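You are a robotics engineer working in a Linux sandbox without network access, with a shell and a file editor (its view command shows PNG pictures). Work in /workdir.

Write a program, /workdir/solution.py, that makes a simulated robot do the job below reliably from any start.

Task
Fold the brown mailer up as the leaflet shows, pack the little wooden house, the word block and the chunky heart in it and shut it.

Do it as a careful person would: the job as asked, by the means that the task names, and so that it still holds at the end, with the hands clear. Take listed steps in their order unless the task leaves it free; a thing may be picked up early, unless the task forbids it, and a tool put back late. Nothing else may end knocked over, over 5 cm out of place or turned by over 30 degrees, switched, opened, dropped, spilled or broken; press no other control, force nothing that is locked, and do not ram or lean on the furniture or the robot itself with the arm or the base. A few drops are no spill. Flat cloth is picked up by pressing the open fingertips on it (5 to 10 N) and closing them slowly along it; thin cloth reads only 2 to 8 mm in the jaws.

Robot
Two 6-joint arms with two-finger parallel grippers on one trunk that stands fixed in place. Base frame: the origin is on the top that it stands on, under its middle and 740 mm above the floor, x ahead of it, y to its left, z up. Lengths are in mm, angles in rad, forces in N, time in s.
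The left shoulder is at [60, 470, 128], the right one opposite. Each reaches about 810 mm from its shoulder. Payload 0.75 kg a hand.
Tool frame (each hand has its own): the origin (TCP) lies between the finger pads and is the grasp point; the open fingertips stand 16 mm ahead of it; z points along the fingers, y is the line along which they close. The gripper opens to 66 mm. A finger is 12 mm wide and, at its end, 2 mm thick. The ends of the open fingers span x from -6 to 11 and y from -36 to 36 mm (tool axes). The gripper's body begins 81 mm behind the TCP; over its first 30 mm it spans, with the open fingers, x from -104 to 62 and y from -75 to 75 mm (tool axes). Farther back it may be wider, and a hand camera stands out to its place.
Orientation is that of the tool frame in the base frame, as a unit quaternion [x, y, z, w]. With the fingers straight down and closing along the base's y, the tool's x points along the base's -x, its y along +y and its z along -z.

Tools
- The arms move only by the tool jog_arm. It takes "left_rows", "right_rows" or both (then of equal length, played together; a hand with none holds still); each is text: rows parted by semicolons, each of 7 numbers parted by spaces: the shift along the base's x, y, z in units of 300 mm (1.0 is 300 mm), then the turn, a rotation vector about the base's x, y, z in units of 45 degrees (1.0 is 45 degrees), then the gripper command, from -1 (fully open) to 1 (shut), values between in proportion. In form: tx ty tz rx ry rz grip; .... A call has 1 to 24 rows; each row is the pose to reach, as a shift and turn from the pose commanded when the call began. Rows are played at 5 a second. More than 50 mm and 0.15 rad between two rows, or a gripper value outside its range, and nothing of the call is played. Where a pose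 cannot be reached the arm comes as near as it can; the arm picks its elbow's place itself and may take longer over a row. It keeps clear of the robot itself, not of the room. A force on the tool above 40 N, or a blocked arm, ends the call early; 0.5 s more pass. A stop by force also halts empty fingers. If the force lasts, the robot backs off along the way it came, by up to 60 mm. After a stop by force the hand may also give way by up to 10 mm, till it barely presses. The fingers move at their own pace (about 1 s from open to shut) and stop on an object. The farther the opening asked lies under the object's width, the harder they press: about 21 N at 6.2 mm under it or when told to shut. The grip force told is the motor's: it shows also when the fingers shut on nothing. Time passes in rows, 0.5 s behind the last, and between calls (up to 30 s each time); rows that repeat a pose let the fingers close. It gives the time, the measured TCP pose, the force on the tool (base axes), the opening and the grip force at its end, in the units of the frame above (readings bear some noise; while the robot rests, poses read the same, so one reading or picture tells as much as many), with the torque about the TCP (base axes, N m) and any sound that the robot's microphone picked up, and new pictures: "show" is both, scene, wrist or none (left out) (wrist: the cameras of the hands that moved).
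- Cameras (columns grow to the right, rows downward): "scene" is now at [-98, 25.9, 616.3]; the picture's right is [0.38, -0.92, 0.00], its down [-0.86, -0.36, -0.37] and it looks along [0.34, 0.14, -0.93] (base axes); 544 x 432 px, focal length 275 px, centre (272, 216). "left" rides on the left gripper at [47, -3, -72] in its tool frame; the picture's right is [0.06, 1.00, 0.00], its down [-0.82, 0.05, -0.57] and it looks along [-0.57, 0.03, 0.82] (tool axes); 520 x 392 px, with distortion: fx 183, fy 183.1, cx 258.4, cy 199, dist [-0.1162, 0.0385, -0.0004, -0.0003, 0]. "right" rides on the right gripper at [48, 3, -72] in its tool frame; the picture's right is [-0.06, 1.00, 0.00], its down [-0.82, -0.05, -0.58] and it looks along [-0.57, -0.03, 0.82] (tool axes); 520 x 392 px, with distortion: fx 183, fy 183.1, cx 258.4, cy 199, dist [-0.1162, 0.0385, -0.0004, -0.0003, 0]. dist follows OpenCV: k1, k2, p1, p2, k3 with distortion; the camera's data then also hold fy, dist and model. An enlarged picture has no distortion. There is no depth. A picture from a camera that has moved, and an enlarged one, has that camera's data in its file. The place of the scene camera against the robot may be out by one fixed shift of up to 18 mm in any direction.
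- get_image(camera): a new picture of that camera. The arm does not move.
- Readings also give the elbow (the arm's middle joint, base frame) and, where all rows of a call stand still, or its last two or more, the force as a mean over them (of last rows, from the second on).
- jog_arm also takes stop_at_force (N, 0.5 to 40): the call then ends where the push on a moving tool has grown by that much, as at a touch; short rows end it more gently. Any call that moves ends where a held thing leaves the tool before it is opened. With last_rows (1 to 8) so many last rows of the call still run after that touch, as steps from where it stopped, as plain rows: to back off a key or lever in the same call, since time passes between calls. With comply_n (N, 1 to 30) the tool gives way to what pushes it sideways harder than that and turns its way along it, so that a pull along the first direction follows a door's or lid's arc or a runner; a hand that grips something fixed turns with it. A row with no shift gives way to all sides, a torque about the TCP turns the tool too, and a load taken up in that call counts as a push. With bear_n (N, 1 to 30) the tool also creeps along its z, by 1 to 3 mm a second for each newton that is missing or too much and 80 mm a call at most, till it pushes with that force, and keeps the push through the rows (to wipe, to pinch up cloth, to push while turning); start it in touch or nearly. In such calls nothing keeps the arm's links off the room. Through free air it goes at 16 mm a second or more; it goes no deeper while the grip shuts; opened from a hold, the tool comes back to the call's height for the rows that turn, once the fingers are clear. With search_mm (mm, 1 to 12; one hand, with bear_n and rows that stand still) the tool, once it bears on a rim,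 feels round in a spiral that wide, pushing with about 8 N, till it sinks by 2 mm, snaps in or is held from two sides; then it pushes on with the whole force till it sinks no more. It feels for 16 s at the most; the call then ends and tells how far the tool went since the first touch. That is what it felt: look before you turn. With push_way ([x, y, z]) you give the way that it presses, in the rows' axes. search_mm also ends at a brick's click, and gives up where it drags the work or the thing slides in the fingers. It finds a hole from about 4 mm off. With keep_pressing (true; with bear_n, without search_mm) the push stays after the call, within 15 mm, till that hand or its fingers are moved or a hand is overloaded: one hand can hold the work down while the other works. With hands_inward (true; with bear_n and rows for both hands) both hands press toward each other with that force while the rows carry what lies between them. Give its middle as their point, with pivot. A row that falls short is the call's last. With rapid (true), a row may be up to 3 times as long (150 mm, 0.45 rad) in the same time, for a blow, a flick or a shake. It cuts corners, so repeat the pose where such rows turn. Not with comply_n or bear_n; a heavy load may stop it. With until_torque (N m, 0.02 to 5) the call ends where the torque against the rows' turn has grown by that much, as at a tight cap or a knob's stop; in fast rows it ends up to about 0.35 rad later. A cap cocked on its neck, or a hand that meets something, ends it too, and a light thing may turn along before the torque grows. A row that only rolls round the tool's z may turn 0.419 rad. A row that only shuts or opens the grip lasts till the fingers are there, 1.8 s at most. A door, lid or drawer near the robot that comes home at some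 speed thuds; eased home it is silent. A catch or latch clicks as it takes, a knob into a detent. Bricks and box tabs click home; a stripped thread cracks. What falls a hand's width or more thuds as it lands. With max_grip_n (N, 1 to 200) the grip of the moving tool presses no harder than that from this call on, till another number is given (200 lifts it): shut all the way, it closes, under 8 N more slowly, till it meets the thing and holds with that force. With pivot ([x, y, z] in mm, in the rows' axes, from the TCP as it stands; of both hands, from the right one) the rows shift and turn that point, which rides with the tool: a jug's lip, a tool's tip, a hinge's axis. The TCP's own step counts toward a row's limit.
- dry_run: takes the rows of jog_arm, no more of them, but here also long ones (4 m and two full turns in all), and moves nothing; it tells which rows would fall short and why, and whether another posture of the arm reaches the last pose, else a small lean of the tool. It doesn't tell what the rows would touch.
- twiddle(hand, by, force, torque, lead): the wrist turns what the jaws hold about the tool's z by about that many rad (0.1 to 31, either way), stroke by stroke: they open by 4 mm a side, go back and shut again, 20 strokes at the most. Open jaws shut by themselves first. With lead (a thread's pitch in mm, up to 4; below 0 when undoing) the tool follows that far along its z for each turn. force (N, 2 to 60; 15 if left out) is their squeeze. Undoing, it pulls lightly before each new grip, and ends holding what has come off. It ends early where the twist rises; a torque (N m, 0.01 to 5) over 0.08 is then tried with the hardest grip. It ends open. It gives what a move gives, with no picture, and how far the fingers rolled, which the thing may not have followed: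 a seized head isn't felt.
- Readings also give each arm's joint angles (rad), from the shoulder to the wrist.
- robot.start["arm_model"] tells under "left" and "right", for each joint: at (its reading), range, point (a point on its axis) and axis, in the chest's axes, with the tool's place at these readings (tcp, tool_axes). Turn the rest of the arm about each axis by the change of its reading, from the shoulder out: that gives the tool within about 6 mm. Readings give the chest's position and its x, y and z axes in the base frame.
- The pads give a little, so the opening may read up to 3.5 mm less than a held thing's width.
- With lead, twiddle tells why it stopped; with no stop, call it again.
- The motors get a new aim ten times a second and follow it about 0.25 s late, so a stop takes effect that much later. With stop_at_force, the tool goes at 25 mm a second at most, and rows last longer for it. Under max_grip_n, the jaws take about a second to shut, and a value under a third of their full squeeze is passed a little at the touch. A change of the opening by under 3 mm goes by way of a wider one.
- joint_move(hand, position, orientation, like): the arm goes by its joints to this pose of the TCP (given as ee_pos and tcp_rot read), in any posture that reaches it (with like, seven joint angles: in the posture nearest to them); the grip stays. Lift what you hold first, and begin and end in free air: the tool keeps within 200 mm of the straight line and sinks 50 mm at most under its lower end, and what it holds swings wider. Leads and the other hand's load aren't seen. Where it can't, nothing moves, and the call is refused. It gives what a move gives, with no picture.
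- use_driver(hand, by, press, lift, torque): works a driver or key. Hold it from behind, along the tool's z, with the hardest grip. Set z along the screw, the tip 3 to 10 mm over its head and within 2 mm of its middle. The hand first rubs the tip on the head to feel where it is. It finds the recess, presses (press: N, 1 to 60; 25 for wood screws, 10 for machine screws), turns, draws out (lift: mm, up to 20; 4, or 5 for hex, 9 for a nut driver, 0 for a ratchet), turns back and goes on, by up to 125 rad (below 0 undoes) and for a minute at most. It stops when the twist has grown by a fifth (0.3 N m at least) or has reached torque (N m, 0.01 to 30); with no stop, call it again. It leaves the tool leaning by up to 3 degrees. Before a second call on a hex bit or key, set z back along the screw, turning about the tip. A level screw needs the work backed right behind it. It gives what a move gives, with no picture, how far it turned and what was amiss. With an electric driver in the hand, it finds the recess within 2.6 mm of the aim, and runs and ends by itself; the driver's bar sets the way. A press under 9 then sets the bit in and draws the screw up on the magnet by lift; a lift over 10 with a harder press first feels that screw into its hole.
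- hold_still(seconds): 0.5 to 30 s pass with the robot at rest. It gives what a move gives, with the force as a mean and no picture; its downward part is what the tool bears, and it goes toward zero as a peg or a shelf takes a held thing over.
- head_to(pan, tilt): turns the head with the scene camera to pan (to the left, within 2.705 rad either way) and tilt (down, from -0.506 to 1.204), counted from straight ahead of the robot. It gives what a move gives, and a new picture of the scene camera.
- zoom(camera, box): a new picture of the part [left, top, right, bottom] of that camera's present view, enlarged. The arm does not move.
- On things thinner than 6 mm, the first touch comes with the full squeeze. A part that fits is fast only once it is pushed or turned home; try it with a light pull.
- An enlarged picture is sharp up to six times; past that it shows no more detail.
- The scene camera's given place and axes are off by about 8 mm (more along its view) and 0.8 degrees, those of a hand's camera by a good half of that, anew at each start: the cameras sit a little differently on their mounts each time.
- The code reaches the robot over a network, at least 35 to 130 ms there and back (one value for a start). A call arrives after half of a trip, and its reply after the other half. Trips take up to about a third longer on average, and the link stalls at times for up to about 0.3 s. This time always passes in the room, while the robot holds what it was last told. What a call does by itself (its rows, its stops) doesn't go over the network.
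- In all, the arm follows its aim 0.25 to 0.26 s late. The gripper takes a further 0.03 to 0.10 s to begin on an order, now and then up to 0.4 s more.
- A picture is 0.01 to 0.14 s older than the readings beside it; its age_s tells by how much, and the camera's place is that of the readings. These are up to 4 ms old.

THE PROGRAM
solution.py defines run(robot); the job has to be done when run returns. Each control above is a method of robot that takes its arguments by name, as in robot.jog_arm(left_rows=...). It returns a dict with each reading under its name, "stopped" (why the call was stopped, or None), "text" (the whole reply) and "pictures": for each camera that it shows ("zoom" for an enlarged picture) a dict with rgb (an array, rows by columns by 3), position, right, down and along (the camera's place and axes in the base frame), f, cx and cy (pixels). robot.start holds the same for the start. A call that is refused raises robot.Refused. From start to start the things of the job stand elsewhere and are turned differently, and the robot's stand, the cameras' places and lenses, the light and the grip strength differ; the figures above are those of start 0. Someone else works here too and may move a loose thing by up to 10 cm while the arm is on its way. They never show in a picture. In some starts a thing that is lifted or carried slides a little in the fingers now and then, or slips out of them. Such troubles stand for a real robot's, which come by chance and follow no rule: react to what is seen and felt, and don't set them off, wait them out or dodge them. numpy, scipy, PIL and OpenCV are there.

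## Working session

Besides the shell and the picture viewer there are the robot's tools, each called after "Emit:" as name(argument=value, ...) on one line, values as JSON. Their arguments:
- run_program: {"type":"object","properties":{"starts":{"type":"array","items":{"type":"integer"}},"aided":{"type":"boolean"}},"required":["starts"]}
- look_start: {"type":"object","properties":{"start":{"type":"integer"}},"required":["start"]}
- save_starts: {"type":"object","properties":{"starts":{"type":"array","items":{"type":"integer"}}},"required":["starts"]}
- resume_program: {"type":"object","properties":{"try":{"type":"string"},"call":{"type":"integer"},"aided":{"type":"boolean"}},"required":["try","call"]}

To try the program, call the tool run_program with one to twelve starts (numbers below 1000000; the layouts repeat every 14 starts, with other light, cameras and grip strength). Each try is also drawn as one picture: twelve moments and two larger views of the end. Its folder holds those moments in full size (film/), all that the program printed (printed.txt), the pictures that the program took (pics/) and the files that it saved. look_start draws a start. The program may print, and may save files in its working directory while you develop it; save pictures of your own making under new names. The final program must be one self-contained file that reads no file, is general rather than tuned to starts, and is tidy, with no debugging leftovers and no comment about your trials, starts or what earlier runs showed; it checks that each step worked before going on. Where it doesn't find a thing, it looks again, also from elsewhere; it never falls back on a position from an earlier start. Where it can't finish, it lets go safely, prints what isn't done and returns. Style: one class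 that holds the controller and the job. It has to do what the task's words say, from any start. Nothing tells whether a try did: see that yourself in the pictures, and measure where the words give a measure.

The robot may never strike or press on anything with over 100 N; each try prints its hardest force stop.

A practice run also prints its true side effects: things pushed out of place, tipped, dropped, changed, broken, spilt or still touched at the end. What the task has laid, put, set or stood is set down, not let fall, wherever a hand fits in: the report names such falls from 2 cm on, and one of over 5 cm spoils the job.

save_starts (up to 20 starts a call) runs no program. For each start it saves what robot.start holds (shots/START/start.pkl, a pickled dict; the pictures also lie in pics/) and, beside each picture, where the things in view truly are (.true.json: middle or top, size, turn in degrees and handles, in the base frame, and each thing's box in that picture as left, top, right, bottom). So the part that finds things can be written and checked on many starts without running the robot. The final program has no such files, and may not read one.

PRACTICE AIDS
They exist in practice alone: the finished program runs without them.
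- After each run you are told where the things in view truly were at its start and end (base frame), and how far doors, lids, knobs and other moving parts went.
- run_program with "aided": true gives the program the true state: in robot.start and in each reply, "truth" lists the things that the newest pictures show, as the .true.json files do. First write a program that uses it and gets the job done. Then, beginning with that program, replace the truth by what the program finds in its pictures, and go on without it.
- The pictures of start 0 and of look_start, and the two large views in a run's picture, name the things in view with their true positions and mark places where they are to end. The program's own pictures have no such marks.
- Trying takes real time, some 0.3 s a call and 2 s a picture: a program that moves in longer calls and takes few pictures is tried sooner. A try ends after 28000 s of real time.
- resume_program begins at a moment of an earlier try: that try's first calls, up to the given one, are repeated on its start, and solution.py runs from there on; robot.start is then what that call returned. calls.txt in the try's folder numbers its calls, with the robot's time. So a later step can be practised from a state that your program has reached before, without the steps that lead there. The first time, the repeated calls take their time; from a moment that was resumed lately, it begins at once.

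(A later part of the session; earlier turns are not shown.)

```bash
cd /workdir; cat src/p4.py src/p5.py src/p6.py src/dev.py src/x.py
```

```text
    # The lid

    def crease_tuck(self, hand, angle=111):
        """Pinches a corner of the tuck flap and turns it over, with the lid held upright by it."""
        side, helper = self.side_of(hand), self.other(hand)
        lid, now = self.angles['lid'], self.angles['tuck']
        paths = []
        for slant, lean in ((50, 0), (62, 0), (50, -15), (62, -15), (40, -20)):
            pointing = -vec(side * math.sin(math.radians(slant)), math.cos(math.radians(slant)), 0)
            grasp = tool(vec(side * 47, 235, CARD / 2), pointing, UP)
            poses = [self.frames({'lid': a, 'tuck': b})['tuck'] @ grasp for a, b in np.linspace((lid, now), (lean, angle), 9)]
            paths.append([poses[0] @ rigid((0, 0, -50))] + poses)
        self.hold_side(helper)
        path = self.easiest(hand, *paths)
        self.take_hold(hand, path)
        self.move(hand, path[2:], step=6, free=False)
        self.dwell()
        self.move(hand, path[-2:5:-1], step=6, free=False)
        self.angles['tuck'] = 62
        self.let_go(hand)
        self.release_side(helper)

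    def fold_wing(self, hand, angle=155):
        """One finger sweeps a wing round, the other backs the lid."""
        side, helper = self.side_of(hand), self.other(hand)
        name, frame = ('wing', side), self.frames()['lid']
        now, inward = self.angles[name], frame[:3, 2]
        arc = [(now, 34, 24), *((a, np.interp(a, (20, 70), (34, 37)), 1) for a in np.linspace(now, angle, 12))]
        tips = [self.on_panel(name, a, reach, 163, off) for a, reach, off in arc]
        openings = [max(0, (tip - frame[:3, 3]) @ inward + np.interp(a, (100, 130), (5, 0))) for tip, (a, _, _) in zip(tips, arc)]
        ways = [frame[:3, :3] @ vec(-side * math.cos(pitch), -math.sin(pitch), 0) for pitch in np.radians((15, 28, 40))]
        path = self.easiest(hand, *([tool(tip - inward * opening / 2, way, inward) for tip, opening in zip(tips, openings)]
                                    for way in ways), angles={name: 90})
        self.hold_side(helper)
        self.arrive(hand, path, openings[0])
        self.work(hand, path[1:], openings[1:])
        self.dwell()
        back = [i for i, (a, _, _) in enumerate(arc) if a > 75][-2::-1]
        self.work(hand, [path[i] for i in back], [openings[i] for i in back])
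        self.move(hand, shifted(self.goal(hand), self.way(side * 25, 0, 0)), free=False)
        self.angles[name] = 92
        self.leave(hand)
        self.release_side(helper)

    @staticmethod
    def touching(point, inward, way, closing):
        """The pose in which the nearest corner of the shut fingertips meets a face at this point."""
        pose = tool(point, way, closing)
        return shifted(pose, -inward * (np.abs(inward @ pose[:3, :2]) @ (5, 2)))

    def hold_side(self, hand, along=15, force=24):
        """Presses on the top of a side wall, clear of the lid."""
        side = self.side_of(hand)
        paths = [[tool(self.at(side * 86, along, 68), self.lean(side, yaw, 40), UP)] for yaw in (20, 0, -20, -35)]
        self.arrive(hand, self.easiest(hand, *paths), 0)
        self.press(hand, force, 8, self.way(-side * force / 8, 0, 0))

    def release_side(self, hand):
        self.bear({hand: np.zeros(3)})
        self.move(hand, shifted(self.goal(hand), self.way(self.side_of(hand) * 15, 0, 20)), free=False)
        self.leave(hand)

    def press_lid(self, hand):
        """A fingertip presses the lid home, with its flaps already inside."""
        side, now = self.side_of(hand), self.angles['lid']
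        stages = [(now, 22), *((a, 0) for a in np.linspace(now, 181 - self.angles[BACK_WALL], 3))]
        frames = [self.frames({'lid': lid})['lid'] @ rigid((-side * 30, 192, -off)) for lid, off in stages]
        paths = [[self.touching(frame[:3, 3], frame[:3, 2], way, np.cross(frame[:3, 2], way) if across else frame[:3, 2]) for frame in frames]
                 for way in (self.lean(side, 0, 62), self.lean(side, 10, 70), self.lean(side, -10, 50)) for across in (True, False)]
        path = self.easiest(hand, *paths, angles=[{'lid': lid} for lid, _ in stages])
        self.arrive(hand, path, 0)
        self.move(hand, path[1:], step=4, free=False)
        self.bear({hand: -UP * 8})
        self.dwell()
        self.move(hand, shifted(self.goal(hand), UP * 30), free=False)
        self.angles.update({'lid': 180 - self.angles[BACK_WALL], 'tuck': 90})
        self.leave(hand)

    def tuck_in(self, hand):
        """One finger brings the lid down, while the other turns the tuck flap in behind the front wall."""
        side, helper, slant = self.side_of(hand), self.other(hand), self.angles[BACK_WALL] - 90
        lid, tuck = self.angles['lid'] + slant, self.angles['tuck']
        stages = [*((a, tuck, 32, 44) for a in np.linspace(lid, max(lid, 34), 4)), (38, 85, 34, 45), (42, 100, 35, 45),
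                  (47, 113, 35, 45), (54, 114, 35, 45), (61, 112, 35, 45), (68, 108, 30, 45), (74, 102, 21, 45), (80, 92, 11, 45)]
        shapes = [{'lid': lid - slant, 'tuck': tuck} for lid, tuck, _, _ in stages]
        pairs = [(apply(frames['tuck'], (-side * 35, 210.8 + ahead, 0)), apply(frames['lid'], (-side * 35, 210.8 - behind, 0)))
                 for frames, (_, _, ahead, behind) in zip(map(self.frames, shapes), stages)]
        openings = [min(JAW, np.linalg.norm(front - rear)) for front, rear in pairs]
        paths = []
        for leans in ((40, 20), (50, 35), (30, 5), (55, 50)):
            path = []
            for (front, rear), lean in zip(pairs, np.radians(np.linspace(*leans, len(pairs)))):
                way = unit(np.cross(self.way(1, 0, 0), front - rear)) * math.cos(lean) - self.way(side, 0, 0) * math.sin(lean)
                path.append(tool((front + rear) / 2 - way * 5 * math.tan(lean), way, front - rear))
            paths.append([path[0] @ rigid((0, 0, -40))] + path)
        self.hold_side(helper, 10)
        path = self.easiest(hand, *paths, angles=shapes[:1] + shapes)
        self.arrive(hand, path, JAW)
        for pose, opening in zip(path[1:], openings):
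            self.move(hand, pose, step=4, openings=[opening])
            self.settle(hand, 2)
        self.move(hand, shifted(self.goal(hand), UP * 30), free=False, openings=[JAW])
        self.angles.update({'lid': 80, 'tuck': 97})
        self.leave(hand)
        self.release_side(helper)

    # Packing

    def find_thing(self, name):
        """Searches the tray, the mailer and the whole table for a thing, and then looks again with the hands' cameras."""
        for middle, reach in ((self.tray_middle, 150), (self.at(0, 0, 19), 150), (vec(150, 0, 18), 450)):
            pose = self.locate(self.corrected(self.scene_shot(middle, reach + 20)), name, middle, reach)
            if pose is not None:
                return pose
        for hand in self.hands_from_tray():
            for x in (120, 280):
                middle = vec(x, HANDS[hand] * 230, 18)
                self.busy.append(hand)
                self.swing_to(hand, self.posture(hand, [tool(middle + UP * 170, -UP, vec(1, 0, 0) * HANDS[hand])])[1])
                pose = self.locate(self.corrected(self.hand_shot(hand)), name, middle, 220)
                self.park(hand)
                if pose is not None:
                    return pose
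        raise Failed(f'the {name} was not found')

    def contents(self):
        """The outlines of the things in the mailer, in its frame."""
        middle = self.at(0, 0, CARD + THING_HEIGHT)
        camera = self.corrected(self.scene_shot(middle, 110))
        poses = {name: self.locate(camera, name, middle, 75) for name in THINGS}
        return {name: apply(np.linalg.inv(self.place) @ pose, np.insert(THINGS[name]['outline'], 2, 0, 1))[:, :2]
                for name, pose in poses.items() if pose is not None and self.ground(pose[:3, 3]) == CARD}

    @staticmethod
    def free_slot(name, others):
        """A place near a thing's own in which it has room, with the fingers beside it."""
        outline = THINGS[name]['outline']
        x, y = outline.max(0)
        fingers = [(s * (x + 5), along) for s in SIDES for along in (-8, 0, 8)]
        points = np.vstack([fingers, *(outline * scale for scale in (0.3, 0.7)), *np.linspace(outline, np.roll(outline, 1, 0), 8)])
        slots = np.array(list(itertools.product(np.arange(x - 67, 67.1 - x), np.arange(y - 37, 44.1 - y))))
        room = np.min([np.full(len(slots), 3), *(outside(convex(other), points + slots[:, None]).min(1) for other in others)], 0)
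        best = np.argmin(np.linalg.norm(slots - THINGS[name]['slot'], axis=1) - 4 * room)
        if room[best] < -2:
            raise Failed(f'there is no room for the {name}')
        return slots[best]

    def packing_path(self, hand, name, pose, slot):
        """The hand's poses above a thing, on it, and all the way to its slot. Also the thing's pose in the hand."""
        size, side = THINGS[name]['outline'][:, 0].max(), self.side_of(hand)
        pitch = math.radians(np.interp(slot[1], (-13, 13), (12, 25)))
        grip = tool(vec(0, 0, -9), vec(0, math.sin(pitch), -math.cos(pitch)), vec(1, 0, 0))

        def clear_of_walls(x):
            return turn(self.way(0, -np.sign(x), 0), math.radians(np.interp(abs(x) + size, (54, 66, 95, 125, 140), (0, 12, 12, -12, 0))))

        x, y, _ = apply(np.linalg.inv(self.place), pose[:3, 3])
        low, high = (50 if abs(x) > 150 else 85), 85
        points = [vec(*pose[:2, 3], low), self.at(side * max(abs(x), 160), y, low), self.at(side * 150, slot[1], low)]
        inside = [self.place @ rigid((*point, z)) for point, z in (((side * 150, slot[1]), high), (slot, high), (slot, CARD + THING_HEIGHT))]
        for place in inside[1:]:
            place[:3, :3] = clear_of_walls(slot[0])[:3, :3] @ place[:3, :3]
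        paths = []
        for half in (0, np.pi):
            grasp = pose @ turn(UP, half) @ grip
            if abs(y) < 70:
                grasp[:3, :3] = clear_of_walls(x)[:3, :3] @ grasp[:3, :3]
            change = (heading(self.place) - heading(pose) - half) % (2 * np.pi)
            for way in (change, change - 2 * np.pi):
                course = [points[0], *np.linspace(*points[:2], 3)[1:], *np.linspace(*points[1:], 5)[1:]]
                carry = [rigid(point, UP * (heading(pose) + half + way * t)) for point, t in zip(course, np.linspace(0, 1, 7))]
                for above in (pose @ turn(UP, half) @ tool(UP * 65, -UP, vec(1, 0, 0)), grasp @ rigid((0, 0, -80))):
                    paths.append([above, grasp] + [place @ grip for place in carry + inside])
        return paths, np.linalg.inv(grip)

    def pack(self, name, others):
        """Takes a thing from where it lies and sets it down in the mailer."""
        slot, pose = self.free_slot(name, others), self.find_thing(name)
        hand = min(HANDS, key=lambda h: np.linalg.norm(pose[:3, 3] - self.model[h]['point'][0]))
        size = 2 * THINGS[name]['outline'][:, 0].max()
        for _ in range(4):
            paths, held = self.packing_path(hand, name, pose, slot)
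            path = self.easiest(hand, *paths, either_finger=False)
            if hand in self.busy and np.abs(self.posture(hand, path)[1] - self.wanted[hand]).max() < 0.8:
                self.move(hand, path[0])
            else:
                if hand in self.busy:
                    self.leave(hand)
                self.arrive(hand, path, size + 14)
            before, pose = pose, self.locate(self.corrected(self.hand_shot(hand)), name, pose[:3, 3], 110)
            if pose is None:
                raise Failed(f'the {name} is gone from where it lay')
            if np.linalg.norm(pose[:3, 3] - before[:3, 3]) < 8 and abs(between(before, pose)[5]) < 0.3:
                break
        grasp = pose @ np.linalg.inv(before) @ path[1]
        self.move(hand, grasp @ rigid((0, 0, -22)))
        self.settle(hand)
        self.move(hand, grasp, step=6)
        self.grip(hand, 0)
        if not size - 7 < self.width(hand) < size + 5:
            raise Failed(f'the {name} was not gripped well')
        try:
            self.set_down(hand, name, path[2:], held)
        except Failed:
            if self.width(hand) > size - 7:
                passed = np.argmin([np.linalg.norm(between(self.pose(hand), pose)[:3]) for pose in path[2:-1]])
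                self.move(hand, path[2 + passed:0:-1], free=False)
            raise
        self.squeeze(hand, size + 6, size - 3)
        self.move(hand, shifted(self.goal(hand), UP * 65), step=8, free=False)
        self.leave(hand)

    def set_down(self, hand, name, path, held):
        """Carries a thing to the mailer's side, sees how it sits in the fingers, and lowers it on to the floor."""
        self.move(hand, path[:-2], step=20)
        shot = self.hand_shot(hand)
        expected = self.pose(hand) @ held
        seen = self.locate(self.corrected(shot), name, expected[:3, 3], 16, held=True)
        slid = np.zeros(3) if seen is None else self.way(0, 1, 0) * (self.way(0, 1, 0) @ (seen - expected)[:3, 3])
        *_, side, above, down = (shifted(pose, -slid) for pose in path)
        self.move(hand, [side, above])
        self.settle(hand)
        self.move(hand, shifted(down, UP * 10), step=8)
        self.move(hand, shifted(down, -UP * 1.5), step=3, free=False, push=-UP * 2)

    def pack_things(self):
        """Packs until every thing is seen to lie well in the mailer, clear of the flaps that are to come in."""
        while True:
            self.look()
            inside = self.contents()
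            left = [name for name in THINGS if name not in inside or not self.lies_well(name, inside)]
            if not left:
                return
            name = min(left, key=lambda name: self.tries[name])
            if self.tries[name] == 6:
                raise Failed(f'the {name} could not be packed')
            self.tries[name] += 1
            self.attempt(self.pack, name, [outline for other, outline in inside.items() if other != name])

    def lies_well(self, name, inside):
        """Whether a thing is off the walls and, while others are still to come, in its own part of the mailer."""
        low, high = inside[name].min(0), inside[name].max(0)
        own = THINGS[name]['slot'][0] + THINGS[name]['outline'][:, 0].max() * vec(-1, 1)
        at_home = low[0] > own[0] - 9 and high[0] < own[1] + 9
        return min(low[0], -high[0]) > -74 and low[1] > -42 and (at_home or len(inside) == len(THINGS) or self.tries[name] > 3)

    # The job

    def withdraw(self):
        """Frees the hands from whatever they were at, the last to come first, and parks them."""
        for hand in self.busy[::-1]:
            for _ in range(3):
                with contextlib.suppress(Failed):
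                    if hand in self.busy:
                        if self.width(hand) > 1 and self.width(hand) > self.opening[hand] + 1:
                            self.grip(hand, min(JAW, max(36, self.width(hand) + 8)))
                        self.move(hand, self.pose(hand) @ rigid((0, 0, -45)), step=8, free=False)
                        self.leave(hand)

    def attempt(self, step, *arguments):
        try:
            step(*arguments)
        except Failed as reason:
            print(f'{step.__name__} broke off: {reason}')
            self.withdraw()

    def box_steps(self):
        """What is left of the box, in the leaflet's order: the step, the hands for its tries and the creases that it bends."""
        angles, (near, far) = self.angles, self.hands_from_tray()
        either = (far, far, near, far, near)
        eared = {end: max(angles['ear', side, end] for side in SIDES) > 30 for end in (FRONT, BACK)}
        closer = sorted(HANDS, key=lambda hand: np.linalg.norm(self.at(0, -200, 0) - self.model[hand]['point'][1]))
        if angles[FRONT_WALL] < 8:
            yield self.scoop_front, (closer[0], *closer) * 3, [FRONT_WALL]
        if angles[FRONT_WALL] < 88 - 3 * self.tries['bend_front'] and not eared[FRONT]:
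            yield self.bend_front, (closer[0], *closer) * 2, [FRONT_WALL]
        if angles[BACK_WALL] < 30:
            yield self.raise_back, either, [BACK_WALL]
        if angles[BACK_WALL] < 87 - 2 * self.tries['bend_back'] and not eared[BACK]:
            yield self.bend_back, either, [BACK_WALL]
        for end, fold in ((BACK, self.fold_back_ear), (FRONT, self.fold_front_ear)):
            for hand in (near, far):
                side = self.side_of(hand)
                if angles['ear', side, end] < 68 and angles['outer', side] < 35:
                    yield fold, (hand,) * 5, [('ear', side, end)]
        for hand in (near, far):
            side = self.side_of(hand)
            if angles['outer', side] < 35:
                yield self.raise_side, (hand,) * 5, [('outer', side)]
            elif not self.locked(side):
                yield self.lock_side, (hand,) * 5, [('outer', side)]
            elif not self.tries['seat_side', hand]:
                yield self.seat_side, (hand,), [('outer', side)]

    def lid_steps(self):
        """What is left of shutting the lid."""
        angles, (near, far) = self.angles, self.hands_from_tray()
        either = (far, far, near, far, near)
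        shut = angles['lid'] + angles[BACK_WALL] - 90
        if shut < 65:
            if angles['tuck'] < 48:
                yield self.crease_tuck, either, ['lid', 'tuck']
            for hand in (far, near):
                if angles['wing', self.side_of(hand)] < 83:
                    yield self.fold_wing, (hand,) * 4, [('wing', self.side_of(hand))]
            yield self.tuck_in, either, ['lid', 'tuck']
        elif shut < 87 or not self.tries['press_lid']:
            yield self.press_lid, either, ['lid']

    def work_through(self, steps):
        """Does the first step that is left and looks at what came of it, until none is left."""
        moves = 0
        while (task := next(steps(), None)):
            step, hands, changed = task
            key = step.__name__ if len(set(hands)) > 1 else (step.__name__, hands[0])
            before = (self.place, dict(self.angles))
            if self.tries[key] == len(hands):
                raise Failed(f'{step.__name__} did not succeed')
            if self.angles[FRONT_WALL] > 60 and self.angles['lid'] < 20 and moves < 3 and self.apart(self.place, self.good_place()) > 25:
                self.attempt(self.move_mailer, self.hands_from_tray()[moves != 1])
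                moves, changed = moves + 1, [FRONT_WALL]
            else:
                self.attempt(step, hands[self.tries[key]])
                self.tries[key] += 1
                moves = 0
            self.look(changed, before)

    def run(self):
        stages = {'find the mailer': self.calibrate, 'find the tray': lambda: self.survey(self.corrected(('scene', self.view, self.view))),
                  'fold the box': lambda: self.work_through(self.box_steps), 'pack the things': self.pack_things,
                  'shut the lid': lambda: self.work_through(self.lid_steps)}
        for done, stage in enumerate(stages.values()):
            try:
                stage()
            except (Failed, self.robot.Refused) as reason:
                self.withdraw()
                print(f'Stopped, as {reason}. Not done: {", ".join(list(stages)[done:])}.')
                return
        print('The mailer is folded, packed and shut.')

import pickle, os
np.set_printoptions(precision=1, suppress=True, linewidth=220)
NAMES={'front wall':('wall',-1),'back wall':('wall',1),'lid':'lid','tuck flap':'tuck'}
for _n,_s in (('left',-1),('right',1)):
    NAMES.update({f'{_n} outer wall':('outer',_s),f'{_n} wall top':('top',_s),f'{_n} inner wall':('inner',_s),f'{_n} front ear':('ear',_s,-1),f'{_n} back ear':('ear',_s,1),f'{_n} lid wing':('wing',_s)})
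def short(n):
    if isinstance(n,str): return n
    if n[0]=='wall': return 'FW' if n[1]<0 else 'BW'
    return n[0][0]+('+' if n[1]>0 else '-')+('' if len(n)<3 else 'f' if n[2]<0 else 'b')
import time
def L(*a): print(*a,file=open('log.txt','a'))
def fmt(A,lim=2.5): return ' '.join(f'{short(k)}={v:.0f}' for k,v in sorted(A.items(),key=lambda kv:short(kv[0])) if abs(v)>lim)
class Proxy:
    def __init__(s,r): s._r=r; s.n=0; s.start=r.start; s.Refused=r.Refused; s.truth={}; s.fresh=[]; s.take(r.start)
    def take(s,rep):
        if rep.get('truth'):
            new=[t['name'].replace('brown mailer ','') for t in rep['truth']]; s.fresh=s.fresh+new
            s.truth.update(zip(new,rep['truth']))
    def __getattr__(s,k):
        def f(**kw):
            s.n+=1
            try: rep=getattr(s._r,k)(**kw)
            except s.Refused as e: L('   REFUSED',s.n,k,str(e)[:300]); raise
            open('replies.txt','a').write(f'--- {s.n} {k} {kw}\n'+rep['text']+'\n')
            if rep.get('pictures'): s.take(rep)
            for l in rep['text'].split('\n'):
                if not l.startswith(('stops so far','clock','left_','right_','chest','head pan','left joints allow','right joints allow')) and k in('jog_arm','joint_move','hold_still'): L('   >>',s.n,l[:150])
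            return rep
        return f
class Dev(MailerJob):
    gauge=None; only=(); verbose=1; last={}
    def __init__(s,robot):
        s.log=[]; s.robot=Proxy(robot); s.t0=time.time()
        if 'scene' in robot.start.get('pictures',{}) and robot.start['clock']<1: super().__init__(s.robot)
    def save(s,tag=None):
        os.makedirs('ck',exist_ok=True)
        pickle.dump(({k:v for k,v in s.__dict__.items() if k not in('robot','log','t0','verbose')},s.robot.n,s.robot.truth),open(f'ck/{tag or s.robot.n}.pkl','wb'))
    def load(s,path):
        d,s.robot.n,s.robot.truth=pickle.load(open(f'/workdir/runs/{path}.pkl','rb')); s.__dict__.update(d)
    def true_place(s):
        T=s.robot.truth; t=T['brown mailer']; yaw=np.radians(t['yaw']); P=rigid((*t['centre'][:2],0),UP*yaw)
        W={'front wall':(0,-52.5),'back wall':(0,52.5),'left outer wall':(-90.7,0),'right outer wall':(90.7,0)}
        ks=[k for k in W if k in s.robot.fresh]
        if len(ks)>1:
            a=np.array([W[k] for k in ks]+[(0,0)]); b=np.array([T[k]['pivot'][:2] for k in ks]+[t['centre'][:2]])
            r=least_squares(lambda x:np.r_[(a@rigid(rotvec=UP*x[2])[:2,:2].T+x[:2]-b).ravel(),(x[2]-yaw)*57],[*t['centre'][:2],yaw]).x
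            P=rigid((r[0],r[1],0),UP*r[2])
        return P
    def true_angles(s): return {NAMES[k]:t['now'] for k,t in s.robot.truth.items() if k in NAMES and k in s.robot.fresh}
    def calibrate(s):
        super().calibrate()
        if s.robot.truth: s.gauge=s.place@np.linalg.inv(s.true_place()); e=between(s.true_place(),s.place); L('gauge',e[:3],np.degrees(e[5]).round(1))
    def adjust(s,m): r=super().adjust(m); L('adjust',len(m),round(r,2)); return r
    def scene_shot(s,*a):
        s.robot.fresh=[]; s.shot=super().scene_shot(*a); return s.shot
    def peek(s,tag=''):
        if s.gauge is None: return
        s.scene_shot(s.at(0,25,50),195); e=between(s.place,s.gauge@s.true_place()); t=s.robot.truth['brown mailer']
        A={k:v for k,v in s.true_angles().items() if abs(v-s.last.get(k,0))>2.5}
        L(f"   #{s.robot.n} {tag}: moved {(s.place[:3,:3].T@e[:3])[:2]} {np.degrees(e[5]):.1f}"+(f" tilt{t['tilt']}" if t['tilt'] else ''),fmt(A,-1))
    def dwell(s,*a):
        super().dwell(*a)
        if s.verbose: s.peek('dwell')
    def arrive(s,hand,*a):
        super().arrive(hand,*a)
        if s.verbose>1: s.peek('arrived'); s.show(hand)
    def easiest(s,hand,*paths,**k):
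        try: p=super().easiest(hand,*paths,**k)
        except Failed:
            L('   unreachable',hand,[(round(min(9,s.posture(hand,[x@turn(UP,h) for x in p])[0]),1),round(s.clearance(hand,[x@turn(UP,h) for x in p],k.get('angles')))) for p in paths for h in (0,np.pi)]); raise
        a,b=s.posture(hand,p)[0],s.clearance(hand,p,k.get('angles'),k.get('beside'))
        if a>0.8 or b<6: L(f'   tight {hand} {a:.1f}/{b:.0f}')
        return p
    def look(s,changed=(),before=None):
        guess=(s.place.copy(),dict(s.angles)); t=time.time(); share=-1
        try: share=super().look(changed,before); return share
        finally:
            line=f"  #{s.robot.n} SEEN {share:.2f} {time.time()-t:.0f}s {s.place[:2,3].round()} {np.degrees(heading(s.place)):.0f} "+fmt({k:v for k,v in s.angles.items() if abs(v-(before or guess)[1][k])>2.5 or k in changed},-1); P=A=None
            if s.gauge is not None:
                P=s.gauge@s.true_place(); A=s.true_angles(); e=between(P,s.place); s.last={**s.last,**A}
                line+=f" | ERR {e[:2].round()} {np.degrees(e[5]):.0f} "+fmt({k:s.angles[k]-v for k,v in A.items() if short(k)[0] not in 'ti' or k=='tuck' or abs(s.angles[k]-v)>15},3.5)+''.join(f' {short(k)}:{v:.0f}' for k,v in A.items() if short(k)[:2] in('t+','t-') and ('outer',k[1]) in changed)
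            L(line); cam=dict(s.corrected(s.shot)); s.log.append((s.robot.n,cam,P,A,guess,before,list(changed))); s.save()
    def attempt(s,step,*a):
        L(f"{step.__name__} {a[0]} #{s.robot.n} t={s.reply['clock']:.0f} real={time.time()-s.t0:.0f}")
        def wrapped(*a):
            try: step(*a)
            except Failed as e: L('   FAILED',s.robot.n,str(e)[:100]); s.peek('failed'); s.show(*s.busy); raise
        wrapped.__name__=step.__name__
        super().attempt(wrapped,*a)
    def locate(s,cam,name,middle,reach,**k):
        p=super().locate(cam,name,middle,reach,**k); t=s.robot.truth.get(name)
        if p is not None or reach!=75: L('   locate',name[-5:],reach,None if p is None else (p[:3,3] if reach!=75 else apply(np.linalg.inv(s.place),p[:3,3])).round(),'' if p is None else round(np.degrees(heading(p))),'' if p is None or t is None or s.gauge is None else f"err {(p[:3,3]-UP*8-apply(s.gauge,t['centre'])).round()} tilt{t.get('tilt')}")
        return p
    def show(s,*hands):
        for h in hands:
            I=np.linalg.inv(s.place); e=between(s.goal(h),s.pose(h))
            L(f'    {h[0]} tip',apply(I,s.pose(h)[:3,3]),'err',I[:3,:3]@e[:3],'F',I[:3,:3]@s.force(h),'w',s.width(h),'q',np.degrees(s.joints(h)).round().astype(int))
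def run(robot):
    j=Dev(robot)
    try: experiment(j)
    except Failed as e: print('FAILED',e); L('FAILED',e); j.peek('failed'); j.show(*HANDS)
    finally:
        L(f"end #{j.robot.n} t={j.reply['clock']:.0f} real={time.time()-j.t0:.0f}")
        if j.log: pickle.dump(j.log,open('log.pkl','wb'))
BW,FW=('wall',1),('wall',-1)

def experiment(j):
    j.run()
```

```bash
cd /workdir; for s in 1 6 9; do echo "=== $s"; cut -c1-260 runs/058_start$s/log.txt | head -40; done
```

```text
=== 1
adjust 14 0.4
gauge [-2.1  0.   0. ] 0.2
scoop_front right #50 t=74 real=55
   #64 dwell: moved [2.7 6.8] -1.0 FW=34
  #72 SEEN 0.98 1s [ 244. -107.] 85 FW=13 | ERR [-0.  0.] 0 
bend_front right #72 t=115 real=87
   #85 dwell: moved [0.6 1.2] -0.4 FW=148 e+f=-32 e-f=-32
  #93 SEEN 0.93 1s [ 243. -105.] 85 FW=88 e+f=-3 e-f=-15 | ERR [ 1. -0.] -0 
move_mailer right #93 t=162 real=127
  #105 SEEN 0.88 1s [215. -21.] -90 FW=87 e+f=-15 | ERR [1. 0.] -0 
raise_back right #105 t=190 real=150
   >> 129 stopped in row 4 (left hand): the force on the tool passed its limit at 50 N (the readings are from after the stop); the commanded pose is now the mea
   FAILED 129 stopped in row 4 (left hand): the force on the tool passed its limit at 50 N (the readings are from 
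   #130 failed: moved [-2.   0.2] 0.3 tilt7 FW=92 e+b=8 o-=7
    r tip [ 49.9 100.9  38.9] err [0. 0. 0.] F [ 0.6 -0.4 -0.1] w 65.9 q [ 39  21 125 -75 -46 128]
    l tip [-8.2 -1.1 19.4] err [0. 0. 0.] F [-2.6 -0.2  4.9] w 13.9 q [ 74  20 109  -9  17 -80]
   >> 138 heard: thud
  #146 SEEN -1.00 23s [302. 109.] -63 BW=2 o+=3 | ERR [-41.  67.] 139 
end #146 t=259 real=235
=== 6
adjust 16 0.45
gauge [-1.1  1.8  0. ] -0.0
scoop_front right #57 t=86 real=64
   #70 dwell: moved [3.3 5.5] 1.1 FW=40
  #78 SEEN 0.98 2s [215. -25.] 96 FW=18 | ERR [-0. -0.] 0 
bend_front right #78 t=129 real=105
   #92 dwell: moved [0.8 0.6] -0.5 FW=147 e+f=-28 e-f=-28
  #100 SEEN 0.97 2s [214. -22.] 96 FW=88 e+f=-14 e-f=-14 | ERR [-0. -0.] 0 
move_mailer right #100 t=179 real=152
  #112 SEEN 0.96 2s [214. -22.] -90 FW=86 | ERR [ 0. -0.] 0 
raise_back right #112 t=205 real=174
   >> 134 stopped in row 4 (left hand): the force on the tool passed its limit at 44 N (the readings are from after the stop); the commanded pose is now the mea
   FAILED 134 stopped in row 4 (left hand): the force on the tool passed its limit at 44 N (the readings are from 
   #135 failed: moved [-2.7  1.6] 0.4 tilt6 FW=89 e+b=9 o-=6
    r tip [ 50.9 100.8  37.6] err [0. 0. 0.] F [ 1.9  0.4 -0.5] w 66.1 q [ 40  20 126 -77 -47 133]
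    l tip [-8.7 -3.2 18.7] err [0. 0. 0.] F [-3.7 -1.2  3.6] w 0.2 q [ 73  20 109  -6  18 -76]
   >> 142 heard: thud
  #151 SEEN -1.00 20s [364. 122.] -48 BW=1 FW=112 e+f=-9 | ERR [-93. 180.] 43 
end #151 t=273 real=253
=== 9
adjust 15 0.45
gauge [ 2.5 -0.7  0. ] 0.1
scoop_front left #54 t=82 real=63
   #69 dwell: moved [-2.3 10.5] 2.8 
  #77 SEEN 0.93 2s [181. -45.] 127 FW=-0 | ERR [-0.  1.] -0 
scoop_front left #77 t=121 real=99
   #92 dwell: moved [-1.8  3.5] 1.0 FW=36
  #100 SEEN 0.89 2s [183. -49.] 127 FW=12 | ERR [-0.  1.] -0 
bend_front left #100 t=157 real=131
   #113 dwell: moved [-0.5  0.8] -0.1 FW=149 e+f=-36 e-f=-36
  #123 SEEN 0.85 2s [183. -51.] 127 FW=89 e+f=-4 e-f=-4 | ERR [0. 0.] -0 e+f=13 e-f=13
move_mailer right #123 t=212 real=180
  #135 SEEN 0.90 1s [212. -81.] -94 FW=88 e+f=-17 e-f=-17 tuck=-1 | ERR [0. 0.] -0 
raise_back right #135 t=240 real=202
   >> 161 stopped in row 4 (left hand): the force on the tool passed its limit at 47 N (the readings are from after the stop); the commanded pose is now the mea
   FAILED 161 stopped in row 4 (left hand): the force on the tool passed its limit at 47 N (the readings are from 
   #162 failed: moved [-6.   0.9] 1.1 tilt6 e+b=10 o-=5
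    r tip [ 50.9 102.   37.9] err [0. 0. 0.] F [0.6 0.1 0. ] w 65.7 q [ 30  14 137 -72 -49 120]
    l tip [-8.1 -3.3 20.2] err [0. 0. 0.] F [-0.7 -0.9  4.7] w 0.0 q [ 75  27  96  -1  24 -87]
   >> 169 heard: thud
  #177 SEEN -1.00 23s [338.  14.] -81 BW=24 FW=83 e-b=5 o-=10 t-=-17 | ERR [-173.  138.] 12 
end #177 t=312 real=287
```

```bash
cd /workdir; grep -n "def raise_back" -A32 runs/055_start0/solution.py; grep -n "def hold_down" -A8 runs/055_start0/solution.py; grep -n "def arrive" -A10 runs/055_start0/solution.py; grep -n -A12 "^--- 12[6-9] \|^--- 13[0-9] " runs/058_start1/replies.txt | cut -c1-330 | grep -v "joint angles\|elbow\|chest\|head pan\|right_\|torque" | head -120
```

```text
1085:    def raise_back(self, hand):
1086-        """One hand tilts the mailer, the other gets a finger under the back wall and swings it up."""
1087-        name, side, helper = ('wall', BACK), self.side_of(hand), self.other(hand)
1088-        pointing, x = self.lean(side, 0, 28), side * 68
1089-
1090-        def poses(*places):
1091-            result = []
1092-            for angle, along, off in places:
1093-                inward = self.frames({name: angle})[name][:3, 2]
1094-                inward = unit(inward - pointing * (pointing @ inward))
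1095-                result.append(tool(self.on_panel(name, angle, 48, along, off) + inward * JAW / 2, pointing, inward))
1096-            return result
1097-
1098-        path = self.easiest(hand, poses((0, side * 165, -14), (0, x, -10), *((a, x, 0) for a in np.linspace(15, 118, 8))))
1099-        grasps = [self.pinch_poses(-side, side * 20, lean) for lean in (25, 10)]
1100-        grasp = self.easiest(helper, *(g + self.carrying(g[1], [self.tilted(side, 13, 130)]) for g in grasps))
1101-        self.take_hold(helper, grasp)
1102-        self.move(helper, grasp[2], step=6)
1103-        self.arrive(hand, path, JAW)
1104-        self.move(hand, path[1], step=10)
1105-        self.move(helper, grasp[1], step=6)
1106-        self.let_go(helper)
1107-        self.hold_down(helper, -side * 10, -5, yaw=-20, pitches=(50, 58), angles={name: 100})
1108-        self.move(hand, path[2:], step=8, free=False)
1109-        self.dwell()
1110-        self.move(hand, path[:4:-1] + [shifted(path[5], self.way(side * 100, 0, 30))], step=10, free=False)
1111-        self.leave(hand)
1112-        self.leave(helper)
1113-        self.angles[name] = 48
1114-
1115-    def bend_back(self, hand):
1116-        """Pushes the back wall right over, while the other hand holds a side flap, clear of the lid."""
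1117-        name, side, helper = ('wall', BACK), self.side_of(hand), self.other(hand)
967:    def hold_down(self, hand, x, y, yaw=0, pitches=(58, 66, 75), force=13, angles=None):
968-        ways = [self.lean(self.side_of(hand), yaw, pitch) for pitch in pitches]
969-        paths = [[tool(self.at(x, y, CARD + 8), way, closing)] for way in ways for closing in (UP, np.cross(UP, way))]
970-        self.arrive(hand, self.easiest(hand, *paths, angles=angles), 0)
971-        self.press(hand, force, 8)
972-
973-    @staticmethod
974-    def lower_finger(points, pointing, opening):
975-        """The poses that lead the lower finger's end through these points."""
930:    def arrive(self, hand, path, opening):
931-        """Brings a hand from free air to the start of a path."""
932-        self.opening[hand] = opening
933-        self.busy.append(hand)
934-        self.swing_to(hand, self.route(hand, self.posture(hand, path)[1]))
935-        self.move(hand, path[0])
936-        self.settle(hand)
937-
938-    def leave(self, hand):
939-        """Takes a hand from its work and parks it."""
940-        q = self.route(hand, self.wanted[hand] + self.offset[hand])
--
1715:    def arrive(s,hand,*a):
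1716-        super().arrive(hand,*a)
1717-        if s.verbose>1: s.peek('arrived'); s.show(hand)
1718-    def easiest(s,hand,*paths,**k):
1719-        try: p=super().easiest(hand,*paths,**k)
1720-        except Failed:
1721-            L('   unreachable',hand,[(round(min(9,s.posture(hand,[x@turn(UP,h) for x in p])[0]),1),round(s.clearance(hand,[x@turn(UP,h) for x in p],k.get('angles')))) for p in paths for h in (0,np.pi)]); raise
1722-        a,b=s.posture(hand,p)[0],s.clearance(hand,p,k.get('angles'))
1723-        if a>0.8 or b<6: L(f'   tight {hand} {a:.1f}/{b:.0f}')
1724-        return p
1725-    def look(s,changed=(),before=None):
2382:--- 126 jog_arm {'left_rows': '0.00602 0.00345 -0.01176 0.00505 -0.00216 0.00139 1.00000'}
2383-clock: 233.0
2384-left_ee_pos: [201.5, -12.0, 34.5]
2385-left_tcp_rot: [0.945, 0.148, 0.052, 0.288]
2386-left_ft_force: [-3.3, 4.5, 23.8]
2388-left_width: 0.0
2389-left_grip_force: 26.1
--
2404:--- 127 jog_arm {'left_rows': '0.00629 0.00681 -0.01408 0.01445 -0.00315 -0.00083 1.00000'}
2405-clock: 233.8
2406-left_ee_pos: [203.5, -11.8, 34.9]
2407-left_tcp_rot: [0.945, 0.146, 0.055, 0.288]
2408-left_ft_force: [-3.2, 6.8, 26.5]
2410-left_width: 0.0
2411-left_grip_force: 25.7
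--
2426:--- 128 jog_arm {'left_rows': '-0.00015 0.00561 -0.01468 0.01344 0.00121 -0.00231 1.00000'}
2427-clock: 234.5
2428-left_ee_pos: [204.4, -11.3, 34.9]
2429-left_tcp_rot: [0.945, 0.145, 0.056, 0.289]
2430-left_ft_force: [-3.5, 6.8, 27.3]
2432-left_width: 0.0
2433-left_grip_force: 25.6
--
2448:--- 129 jog_arm {'left_rows': '-0.00393 0.00914 -0.02994 0.02159 0.00761 0.00155 1.00000;-0.00423 0.00935 -0.03825 0.02147 0.00804 0.00141 1.00000;-0.00454 0.00956 -0.04657 0.02140 0.00836 0.00108 1.00000;-0.00484 0.00977 -0.05488 0.02132 0.00868 0.00075 1.00000'}
2449-clock: 235.9
2450-left_ee_pos: [206.8, -11.1, 35.9]
2451-left_tcp_rot: [0.944, 0.148, 0.06, 0.29]
2452-left_ft_force: [-0.2, 2.6, 4.9]
2454-left_width: 13.9
2455-left_grip_force: 0.0
--
2472:--- 130 zoom {'camera': 'scene', 'box': [177, 87, 380, 249]}
2473-2.67 times; it has an f, cx and cy of its own
2474:--- 131 jog_arm {'left_rows': '0.00000 0.00000 0.00000 0.00000 0.00000 0.00000 -0.09091;0.00000 0.00000 0.00000 0.00000 0.00000 0.00000 -0.09091'}
2475-clock: 237.4
2476-left_ee_pos: [206.1, -11.6, 36.2]
2477-left_tcp_rot: [0.944, 0.15, 0.058, 0.289]
2478-left_ft_force: [-0.5, 1.1, 0.1]
2479-left_mean force: [-0.65, 1.89, 1.54]
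2481-left_width: 35.5
2482-left_grip_force: 0.0
--
2499:--- 132 jog_arm {'left_rows': '-0.00011 0.02112 0.02261 0.00500 -0.00922 -0.00493 -0.09091;-0.00567 0.03364 0.04305 0.00594 -0.00885 -0.00523 -0.09091;-0.01121 0.04615 0.06350 0.00670 -0.00802 -0.00478 -0.09091;-0.01674 0.05865 0.08395 0.00747 -0.00720 -0.00433 -0.09091;-0.02226 0.07113 0.10442 0.00824 -0.00638 -0.00386 -0.
2500-clock: 239.1
2501-left_ee_pos: [200.0, 12.1, 64.0]
2502-left_tcp_rot: [0.947, 0.146, 0.061, 0.28]
2503-left_ft_force: [1.7, -6.1, -3.7]
2505-left_width: 35.5
2506-left_grip_force: 0.1
--
2522:--- 133 jog_arm {'left_rows': '0.00576 -0.01499 0.07880 -0.01781 -0.00681 0.00250 -0.09091;0.00695 -0.01390 0.13956 -0.01728 -0.00832 0.00507 -0.09091;0.00809 -0.01278 0.20032 -0.01680 -0.00967 0.00772 -0.09091;0.00916 -0.01165 0.26105 -0.01638 -0.01086 0.01044 -0.09091'}
2523-clock: 240.5
2524-left_ee_pos: [202.1, 10.0, 136.7]
2525-left_tcp_rot: [0.946, 0.151, 0.063, 0.279]
2526-left_ft_force: [0.4, -1.2, -4.2]
2528-left_width: 35.5
2529-left_grip_force: 0.1
--
2545:--- 134 jog_arm {'left_rows': '0.05687 0.05833 0.01350 0.01361 0.06503 0.14665 -0.09091;0.10890 0.11929 0.02686 0.02486 0.12854 0.29457 -0.09091;0.15598 0.18253 0.04007 0.03383 0.19054 0.44365 -0.09091;0.19800 0.24765 0.05314 0.04062 0.25103 0.59379 -0.09091;0.23489 0.31429 0.06607 0.04534 0.31000 0.74488 -0.09091;0.26661 0
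2546-clock: 244.9
2547-left_ee_pos: [275.3, 365.6, 224.7]
2548-left_tcp_rot: [0.221, 0.975, 0.022, 0.012]
2549-left_ft_force: [3.2, -2.1, 1.4]
2551-left_width: 35.5
2552-left_grip_force: 0.1
--
2568:--- 135 joint_move {'hand': 'left', 'position': [272.74031774332724, 371.7959830111774, 221.57061261934822], 'like': [0.45539266561821046, -0.4333810530325189, 0.0, 2.01844530495004, -0.026147777523614905, 1.5258604116096617, 0.019580519951186103], 'orientation': [0.2161168339346738, 0.9761543726932312, 0.008963679826725576
2569-clock: 245.7
2570-left_ee_pos: [274.0, 370.6, 216.4]
2571-left_tcp_rot: [0.214, 0.977, 0.015, 0.005]
2572-left_ft_force: [4.2, -3.0, 3.0]
2574-left_width: 35.5
2575-left_grip_force: 0.1
--
2591-clock: 247.6
2592-left_ee_pos: [274.0, 371.1, 216.0]
2593-left_tcp_rot: [0.214, 0.977, 0.014, 0.005]
2594-left_ft_force: [4.4, -1.8, 1.5]
2596-left_width: 35.5
2597-left_grip_force: 0.1
--
2614-clock: 249.0
2615-left_ee_pos: [273.9, 371.3, 215.9]
2616-left_tcp_rot: [0.214, 0.977, 0.014, 0.005]
2617-left_ft_force: [3.7, -2.9, 1.2]
2619-left_width: 35.5
2620-left_grip_force: 0.1
--
2637-clock: 251.4
2638-left_ee_pos: [273.7, 371.4, 215.8]
2639-left_tcp_rot: [0.214, 0.977, 0.014, 0.005]
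2640-left_ft_force: [3.4, -1.8, 2.3]
2642-left_width: 35.5
2643-left_grip_force: 0.2
--
2660:--- 139 joint_move {'hand': 'right', 'position': [468.8641303360489, -351.0945052366332, 413.72563570298433], 'like': [0.44431711069539226, -0.4178454264121334, 0.0, 2.0245124630514892, -1.639049134047128, 0.35, 2.612197108542521], 'orientation': [0.2998439563282708, 0.644274086050583, 0.3557355364004175, 0.6070063690267204
2661-clock: 252.9
2662-left_ee_pos: [273.7, 371.5, 215.8]
2663-left_tcp_rot: [0.214, 0.977, 0.014, 0.006]
2664-left_ft_force: [2.1, -1.7, 0.9]
2666-left_width: 35.5
2667-left_grip_force: 0.1
```

```bash
cd /workdir; for s in 0 5 11; do echo "=== $s"; cut -c1-220 runs/058_start$s/log.txt | head -70; done
```

```text
=== 0
adjust 15 0.46
gauge [-4.4  0.2  0. ] -0.0
scoop_front right #54 t=80 real=58
   #67 dwell: moved [2.6 4.3] -0.7 FW=35
  #75 SEEN 0.88 2s [141. -38.] 80 FW=44 e-f=-5 | ERR [-0. -0.] -0 FW=30 e-f=-5
bend_front right #75 t=119 real=91
   #88 dwell: moved [0.4 0.4] -0.3 
  #96 SEEN 0.90 1s [140. -36.] 80 FW=44 | ERR [-0.  0.] -0 FW=30 e-f=-5
bend_front right #96 t=162 real=127
   #109 dwell: moved [ 0.5 -0.2] -0.0 
  #117 SEEN 0.90 2s [139. -34.] 80 FW=44 | ERR [-0. -0.] 0 FW=30 e-f=-5
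bend_front left #117 t=205 real=168
   tight right 0.7/2
   #132 dwell: moved [ 0.6 -1.1] 0.1 
  #141 SEEN 0.89 1s [139. -38.] 80 FW=44 | ERR [-1. -0.] -0 FW=30 e-f=-5
bend_front right #141 t=259 real=216
   #152 dwell: moved [0.9 0.1] -0.2 
  #160 SEEN 0.90 1s [138. -35.] 80 FW=44 | ERR [-1. -0.] 0 FW=30 e-f=-5
bend_front right #160 t=302 real=252
   #170 dwell: moved [0.1 0.2] -0.2 
  #178 SEEN 0.90 1s [138. -33.] 80 FW=44 | ERR [-0.  0.] -0 FW=30 e+f=4 e-f=-6
bend_front left #178 t=344 real=288
   tight right 0.6/2
   #189 dwell: moved [ 1.  -0.6] 0.1 
  #198 SEEN 0.91 1s [136. -38.] 80 FW=44 e-f=2 | ERR [-0.  0.] -0 FW=30
end #198 t=394 real=328
=== 5
adjust 15 0.44
gauge [6.5 3.8 0. ] 0.8
scoop_front right #54 t=80 real=56
   >> 68 stopped in row 3 (left hand): the force on the tool passed its limit at 40 N (the readings are from after the stop); the commanded pose is now the mea
   FAILED 68 stopped in row 3 (left hand): the force on the tool passed its limit at 40 N (the readings are from 
   #69 failed: moved [1.6 6.7] -1.3 
    l tip [-7.9 13.7  3.8] err [0. 0. 0.] F [1.8 2.7 0.9] w 0.2 q [ 67  24 105  42  35  11]
    r tip [-23.1 -88.   15.6] err [0. 0. 0.] F [ 1.5 -0.5  0. ] w 35.9 q [ 45  34  90  38  77 -34]
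  #78 SEEN 0.96 1s [195.  -3.] 59 FW=0 | ERR [ 0. -0.] -0 
scoop_front right #78 t=117 real=88
   >> 89 stopped in row 3 (left hand): the force on the tool passed its limit at 40 N (the readings are from after the stop); the commanded pose is now the mea
   FAILED 89 stopped in row 3 (left hand): the force on the tool passed its limit at 40 N (the readings are from 
   #90 failed: moved [-2.4  2.2] -0.7 
    l tip [-11.1  15.3   3.3] err [0. 0. 0.] F [1.  1.3 4. ] w 0.2 q [ 67  23 106  44  36   8]
    r tip [-23.3 -93.8  13.1] err [0. 0. 0.] F [ 2.1 -0.  -0.2] w 35.9 q [ 46  33  92  39  75 -34]
  #99 SEEN 0.94 1s [192.  -4.] 58 FW=-0 | ERR [-0.  0.] -0 
scoop_front left #99 t=148 real=113
   >> 110 stopped in row 3 (right hand): the force on the tool passed its limit at 40 N (the readings are from after the stop); the commanded pose is now the me
   FAILED 110 stopped in row 3 (right hand): the force on the tool passed its limit at 40 N (the readings are from
   #111 failed: moved [ 0.3 11.1] 3.3 
    r tip [ 8.4 19.3  4.2] err [0. 0. 0.] F [-1.3 -0.1 -1. ] w 0.7 q [  83   22  109  -40   28 -120]
    l tip [  9.6 -93.9   7. ] err [0. 0. 0.] F [-2.6 -3.6  1.3] w 35.9 q [ 59  57  39  24  92 -20]
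  #121 SEEN 0.91 1s [183.   2.] 61 FW=0 | ERR [-0. -0.] -0 
scoop_front right #121 t=192 real=149
   #136 dwell: moved [ 2.4 13.7] -2.2 
  #144 SEEN 0.92 1s [173.  13.] 59 FW=2 | ERR [-0.  0.] -0 
scoop_front right #144 t=229 real=184
   #162 dwell: moved [ 1.3 -1.6] 0.1 tilt4 BW=4 FW=40
  #170 SEEN 0.89 1s [181.  16.] 61 FW=41 e+f=-4 e-f=-5 | ERR [0. 0.] 0 e+f=-5 e-f=-6
bend_front right #170 t=267 real=220
   #182 dwell: moved [1.6 1.1] -0.1 FW=18
  #192 SEEN 0.86 2s [180.  21.] 61 FW=40 e-b=5 | ERR [0. 0.] -0 e+f=-5 e-f=-5
bend_front right #192 t=319 real=264
   #204 dwell: moved [0.5 0.3] -0.1 FW=18
  #214 SEEN 0.87 2s [180.  23.] 61 FW=40 e-b=8 | ERR [-0. -0.] 0 e+f=-6 e-f=-5
bend_front left #214 t=371 real=305
   #227 dwell: moved [-2.2 -0.9] -0.1 FW=18
  #236 SEEN 0.86 1s [180.  18.] 61 FW=41 | ERR [ 0. -0.] 0 e+f=-5 e-f=-5
bend_front right #236 t=423 real=344
   #251 dwell: moved [1.5 0.7] -0.2 FW=18
  #261 SEEN 0.86 1s [180.  21.] 61 FW=41 | ERR [ 0. -0.] 0 e+f=-5 e-f=-5
bend_front right #261 t=477 real=384
   #276 dwell: moved [0.2 0.3] -0.0 FW=18
  #286 SEEN 0.87 1s [179.  22.] 61 FW=40 | ERR [ 0. -0.] -0 e+f=-5 e-f=-5
bend_front left #286 t=532 real=424
   #300 dwell: moved [ 0.1 -0.1] 0.2 FW=18
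  #309 SEEN 0.89 1s [179.  21.] 61 FW=40 | ERR [ 0. -0.] 0 e+f=-5 e-f=-5
end #309 t=584 real=463
=== 11
adjust 14 0.54
gauge [ 9.4 -4.5  0. ] -1.6
scoop_front right #54 t=81 real=62
   #69 dwell: moved [4.7 2.3] -0.9 FW=6
  #77 SEEN 0.98 1s [ 210. -114.] 63 FW=6 w-=3 | ERR [-0.  0.] -0 
scoop_front right #77 t=123 real=100
   #95 dwell: moved [ 3.1 -4.1] -0.9 tilt5 BW=5 FW=39
  #103 SEEN 0.95 1s [ 230. -110.] 59 FW=18 | ERR [-0.  0.] 0 
bend_front right #103 t=163 real=134
   #116 dwell: moved [1.1 1.4] -0.4 FW=150 e+f=-41 e-f=-41
  #126 SEEN 0.86 2s [ 230. -107.] 59 FW=89 e+f=-5 | ERR [-0. -0.] 0 e+f=15 e-f=16
move_mailer right #126 t=218 real=181
  #138 SEEN 0.77 3s [214. -22.] 178 FW=89 e-f=-10 tuck=-2 w+=-2 | ERR [ 0. -0.] 0 e-f=10
move_mailer left #138 t=243 real=204
  #151 SEEN 0.93 1s [226. -84.] -94 FW=88 e+f=-19 e-f=-19 w+=1 | ERR [ 1. -0.] -0 
raise_back right #151 t=273 real=231
   #180 dwell: moved [  2.2 -13.8] -8.5 tilt13 BW=72 e+b=12 e-b=-4 e-f=-24 o-=4
  #190 SEEN 0.91 6s [209. -87.] -106 BW=38 FW=78 e+b=4 tuck=-3 | ERR [ 0. -0.] 0 e+b=-7
move_mailer right #190 t=358 real=308
  #201 SEEN 0.89 2s [224. -85.] -95 FW=88 e+b=7 | ERR [ 0. -0.] 0 e+b=-4
bend_back right #201 t=378 real=321
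   >> 212 stopped in row 6 (right hand): the arm was blocked; the commanded pose is now the measured one
   FAILED 212 stopped in row 6 (right hand): the arm was blocked; the commanded pose is now the measured one
   #213 failed: moved [-7.  14.1] 6.4 tilt2 BW=42
    l tip [-137.2  -22.2    2.8] err [0. 0. 0.] F [-1.4 -0.8  5. ] w 0.1 q [ 59  15 129  89  28 -32]
    r tip [-17.6 184.3  68. ] err [0. 0. 0.] F [ 5.6 -7.7  0.3] w 0.0 q [ 28  45  72  62  87 -34]
  #222 SEEN 0.87 2s [237. -80.] -89 BW=38 | ERR [ 1. -0.] 0 
bend_back right #222 t=413 real=350
   >> 232 stopped in row 8 (right hand): the arm was blocked; the commanded pose is now the measured one
   FAILED 232 stopped in row 8 (right hand): the arm was blocked; the commanded pose is now the measured one
   #233 failed: moved [-5.5 13.6] 6.3 tilt1 BW=50
    l tip [-136.2  -24.4    0.2] err [0. 0. 0.] F [-0.5 -0.3  4.4] w 0.1 q [ 62  14 131 -79 -15 -37]
    r tip [-13.  172.7  75.3] err [0. 0. 0.] F [ 3.9 -8.6 -0.5] w 0.0 q [ 30  45  71  64  85 -31]
  #244 SEEN 0.88 2s [223. -80.] -94 BW=35 tuck=3 | ERR [ 0. -0.] 0 
bend_back left #244 t=459 real=383
   unreachable left [(9, 23), (9, 23), (9, 23), (9, 23), (9, 11), (9, 23)]
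   FAILED 244 the left hand cannot reach its work
   #245 failed: moved [-0.1 -0.4] -0.4 
  #246 SEEN 0.88 2s [223. -80.] -94 BW=35 | ERR [ 0. -0.] 0 
bend_back right #246 t=459 real=387
   >> 259 stopped in row 7 (right hand): the arm was blocked; the commanded pose is now the measured one
   FAILED 259 stopped in row 7 (right hand): the arm was blocked; the commanded pose is now the measured one
   #260 failed: moved [-5.8 16. ] 7.1 tilt2 BW=45 tuck=-3
    l tip [-137.1  -23.9   -0. ] err [0. 0. 0.] F [-1.6 -1.   5. ] w 0.1 q [ 60  15 131 -85 -18 -35]
    r tip [-17.2 180.6  69.9] err [0. 0. 0.] F [ 4.5 -8.2  0.5] w 0.0 q [ 29  45  71  62  88 -33]
  #271 SEEN 0.86 2s [239. -75.] -87 BW=37 e+b=17 | ERR [0. 0.] 0 e+b=6
move_mailer right #271 t=509 real=421
  #282 SEEN 0.89 1s [225. -82.] -94 FW=87 | ERR [ 1. -0.] 0 e+b=5
bend_back left #282 t=526 real=433
   unreachable left [(9, 23), (9, 23), (9, 23), (9, 23), (9, 13), (9, 23)]
   FAILED 282 the left hand cannot reach its work
   #283 failed: moved [-0.2 -0.6] -0.0 
  #284 SEEN 0.89 2s [225. -82.] -94 BW=36 | ERR [ 1. -0.] 0 
end #284 t=526 real=437
```

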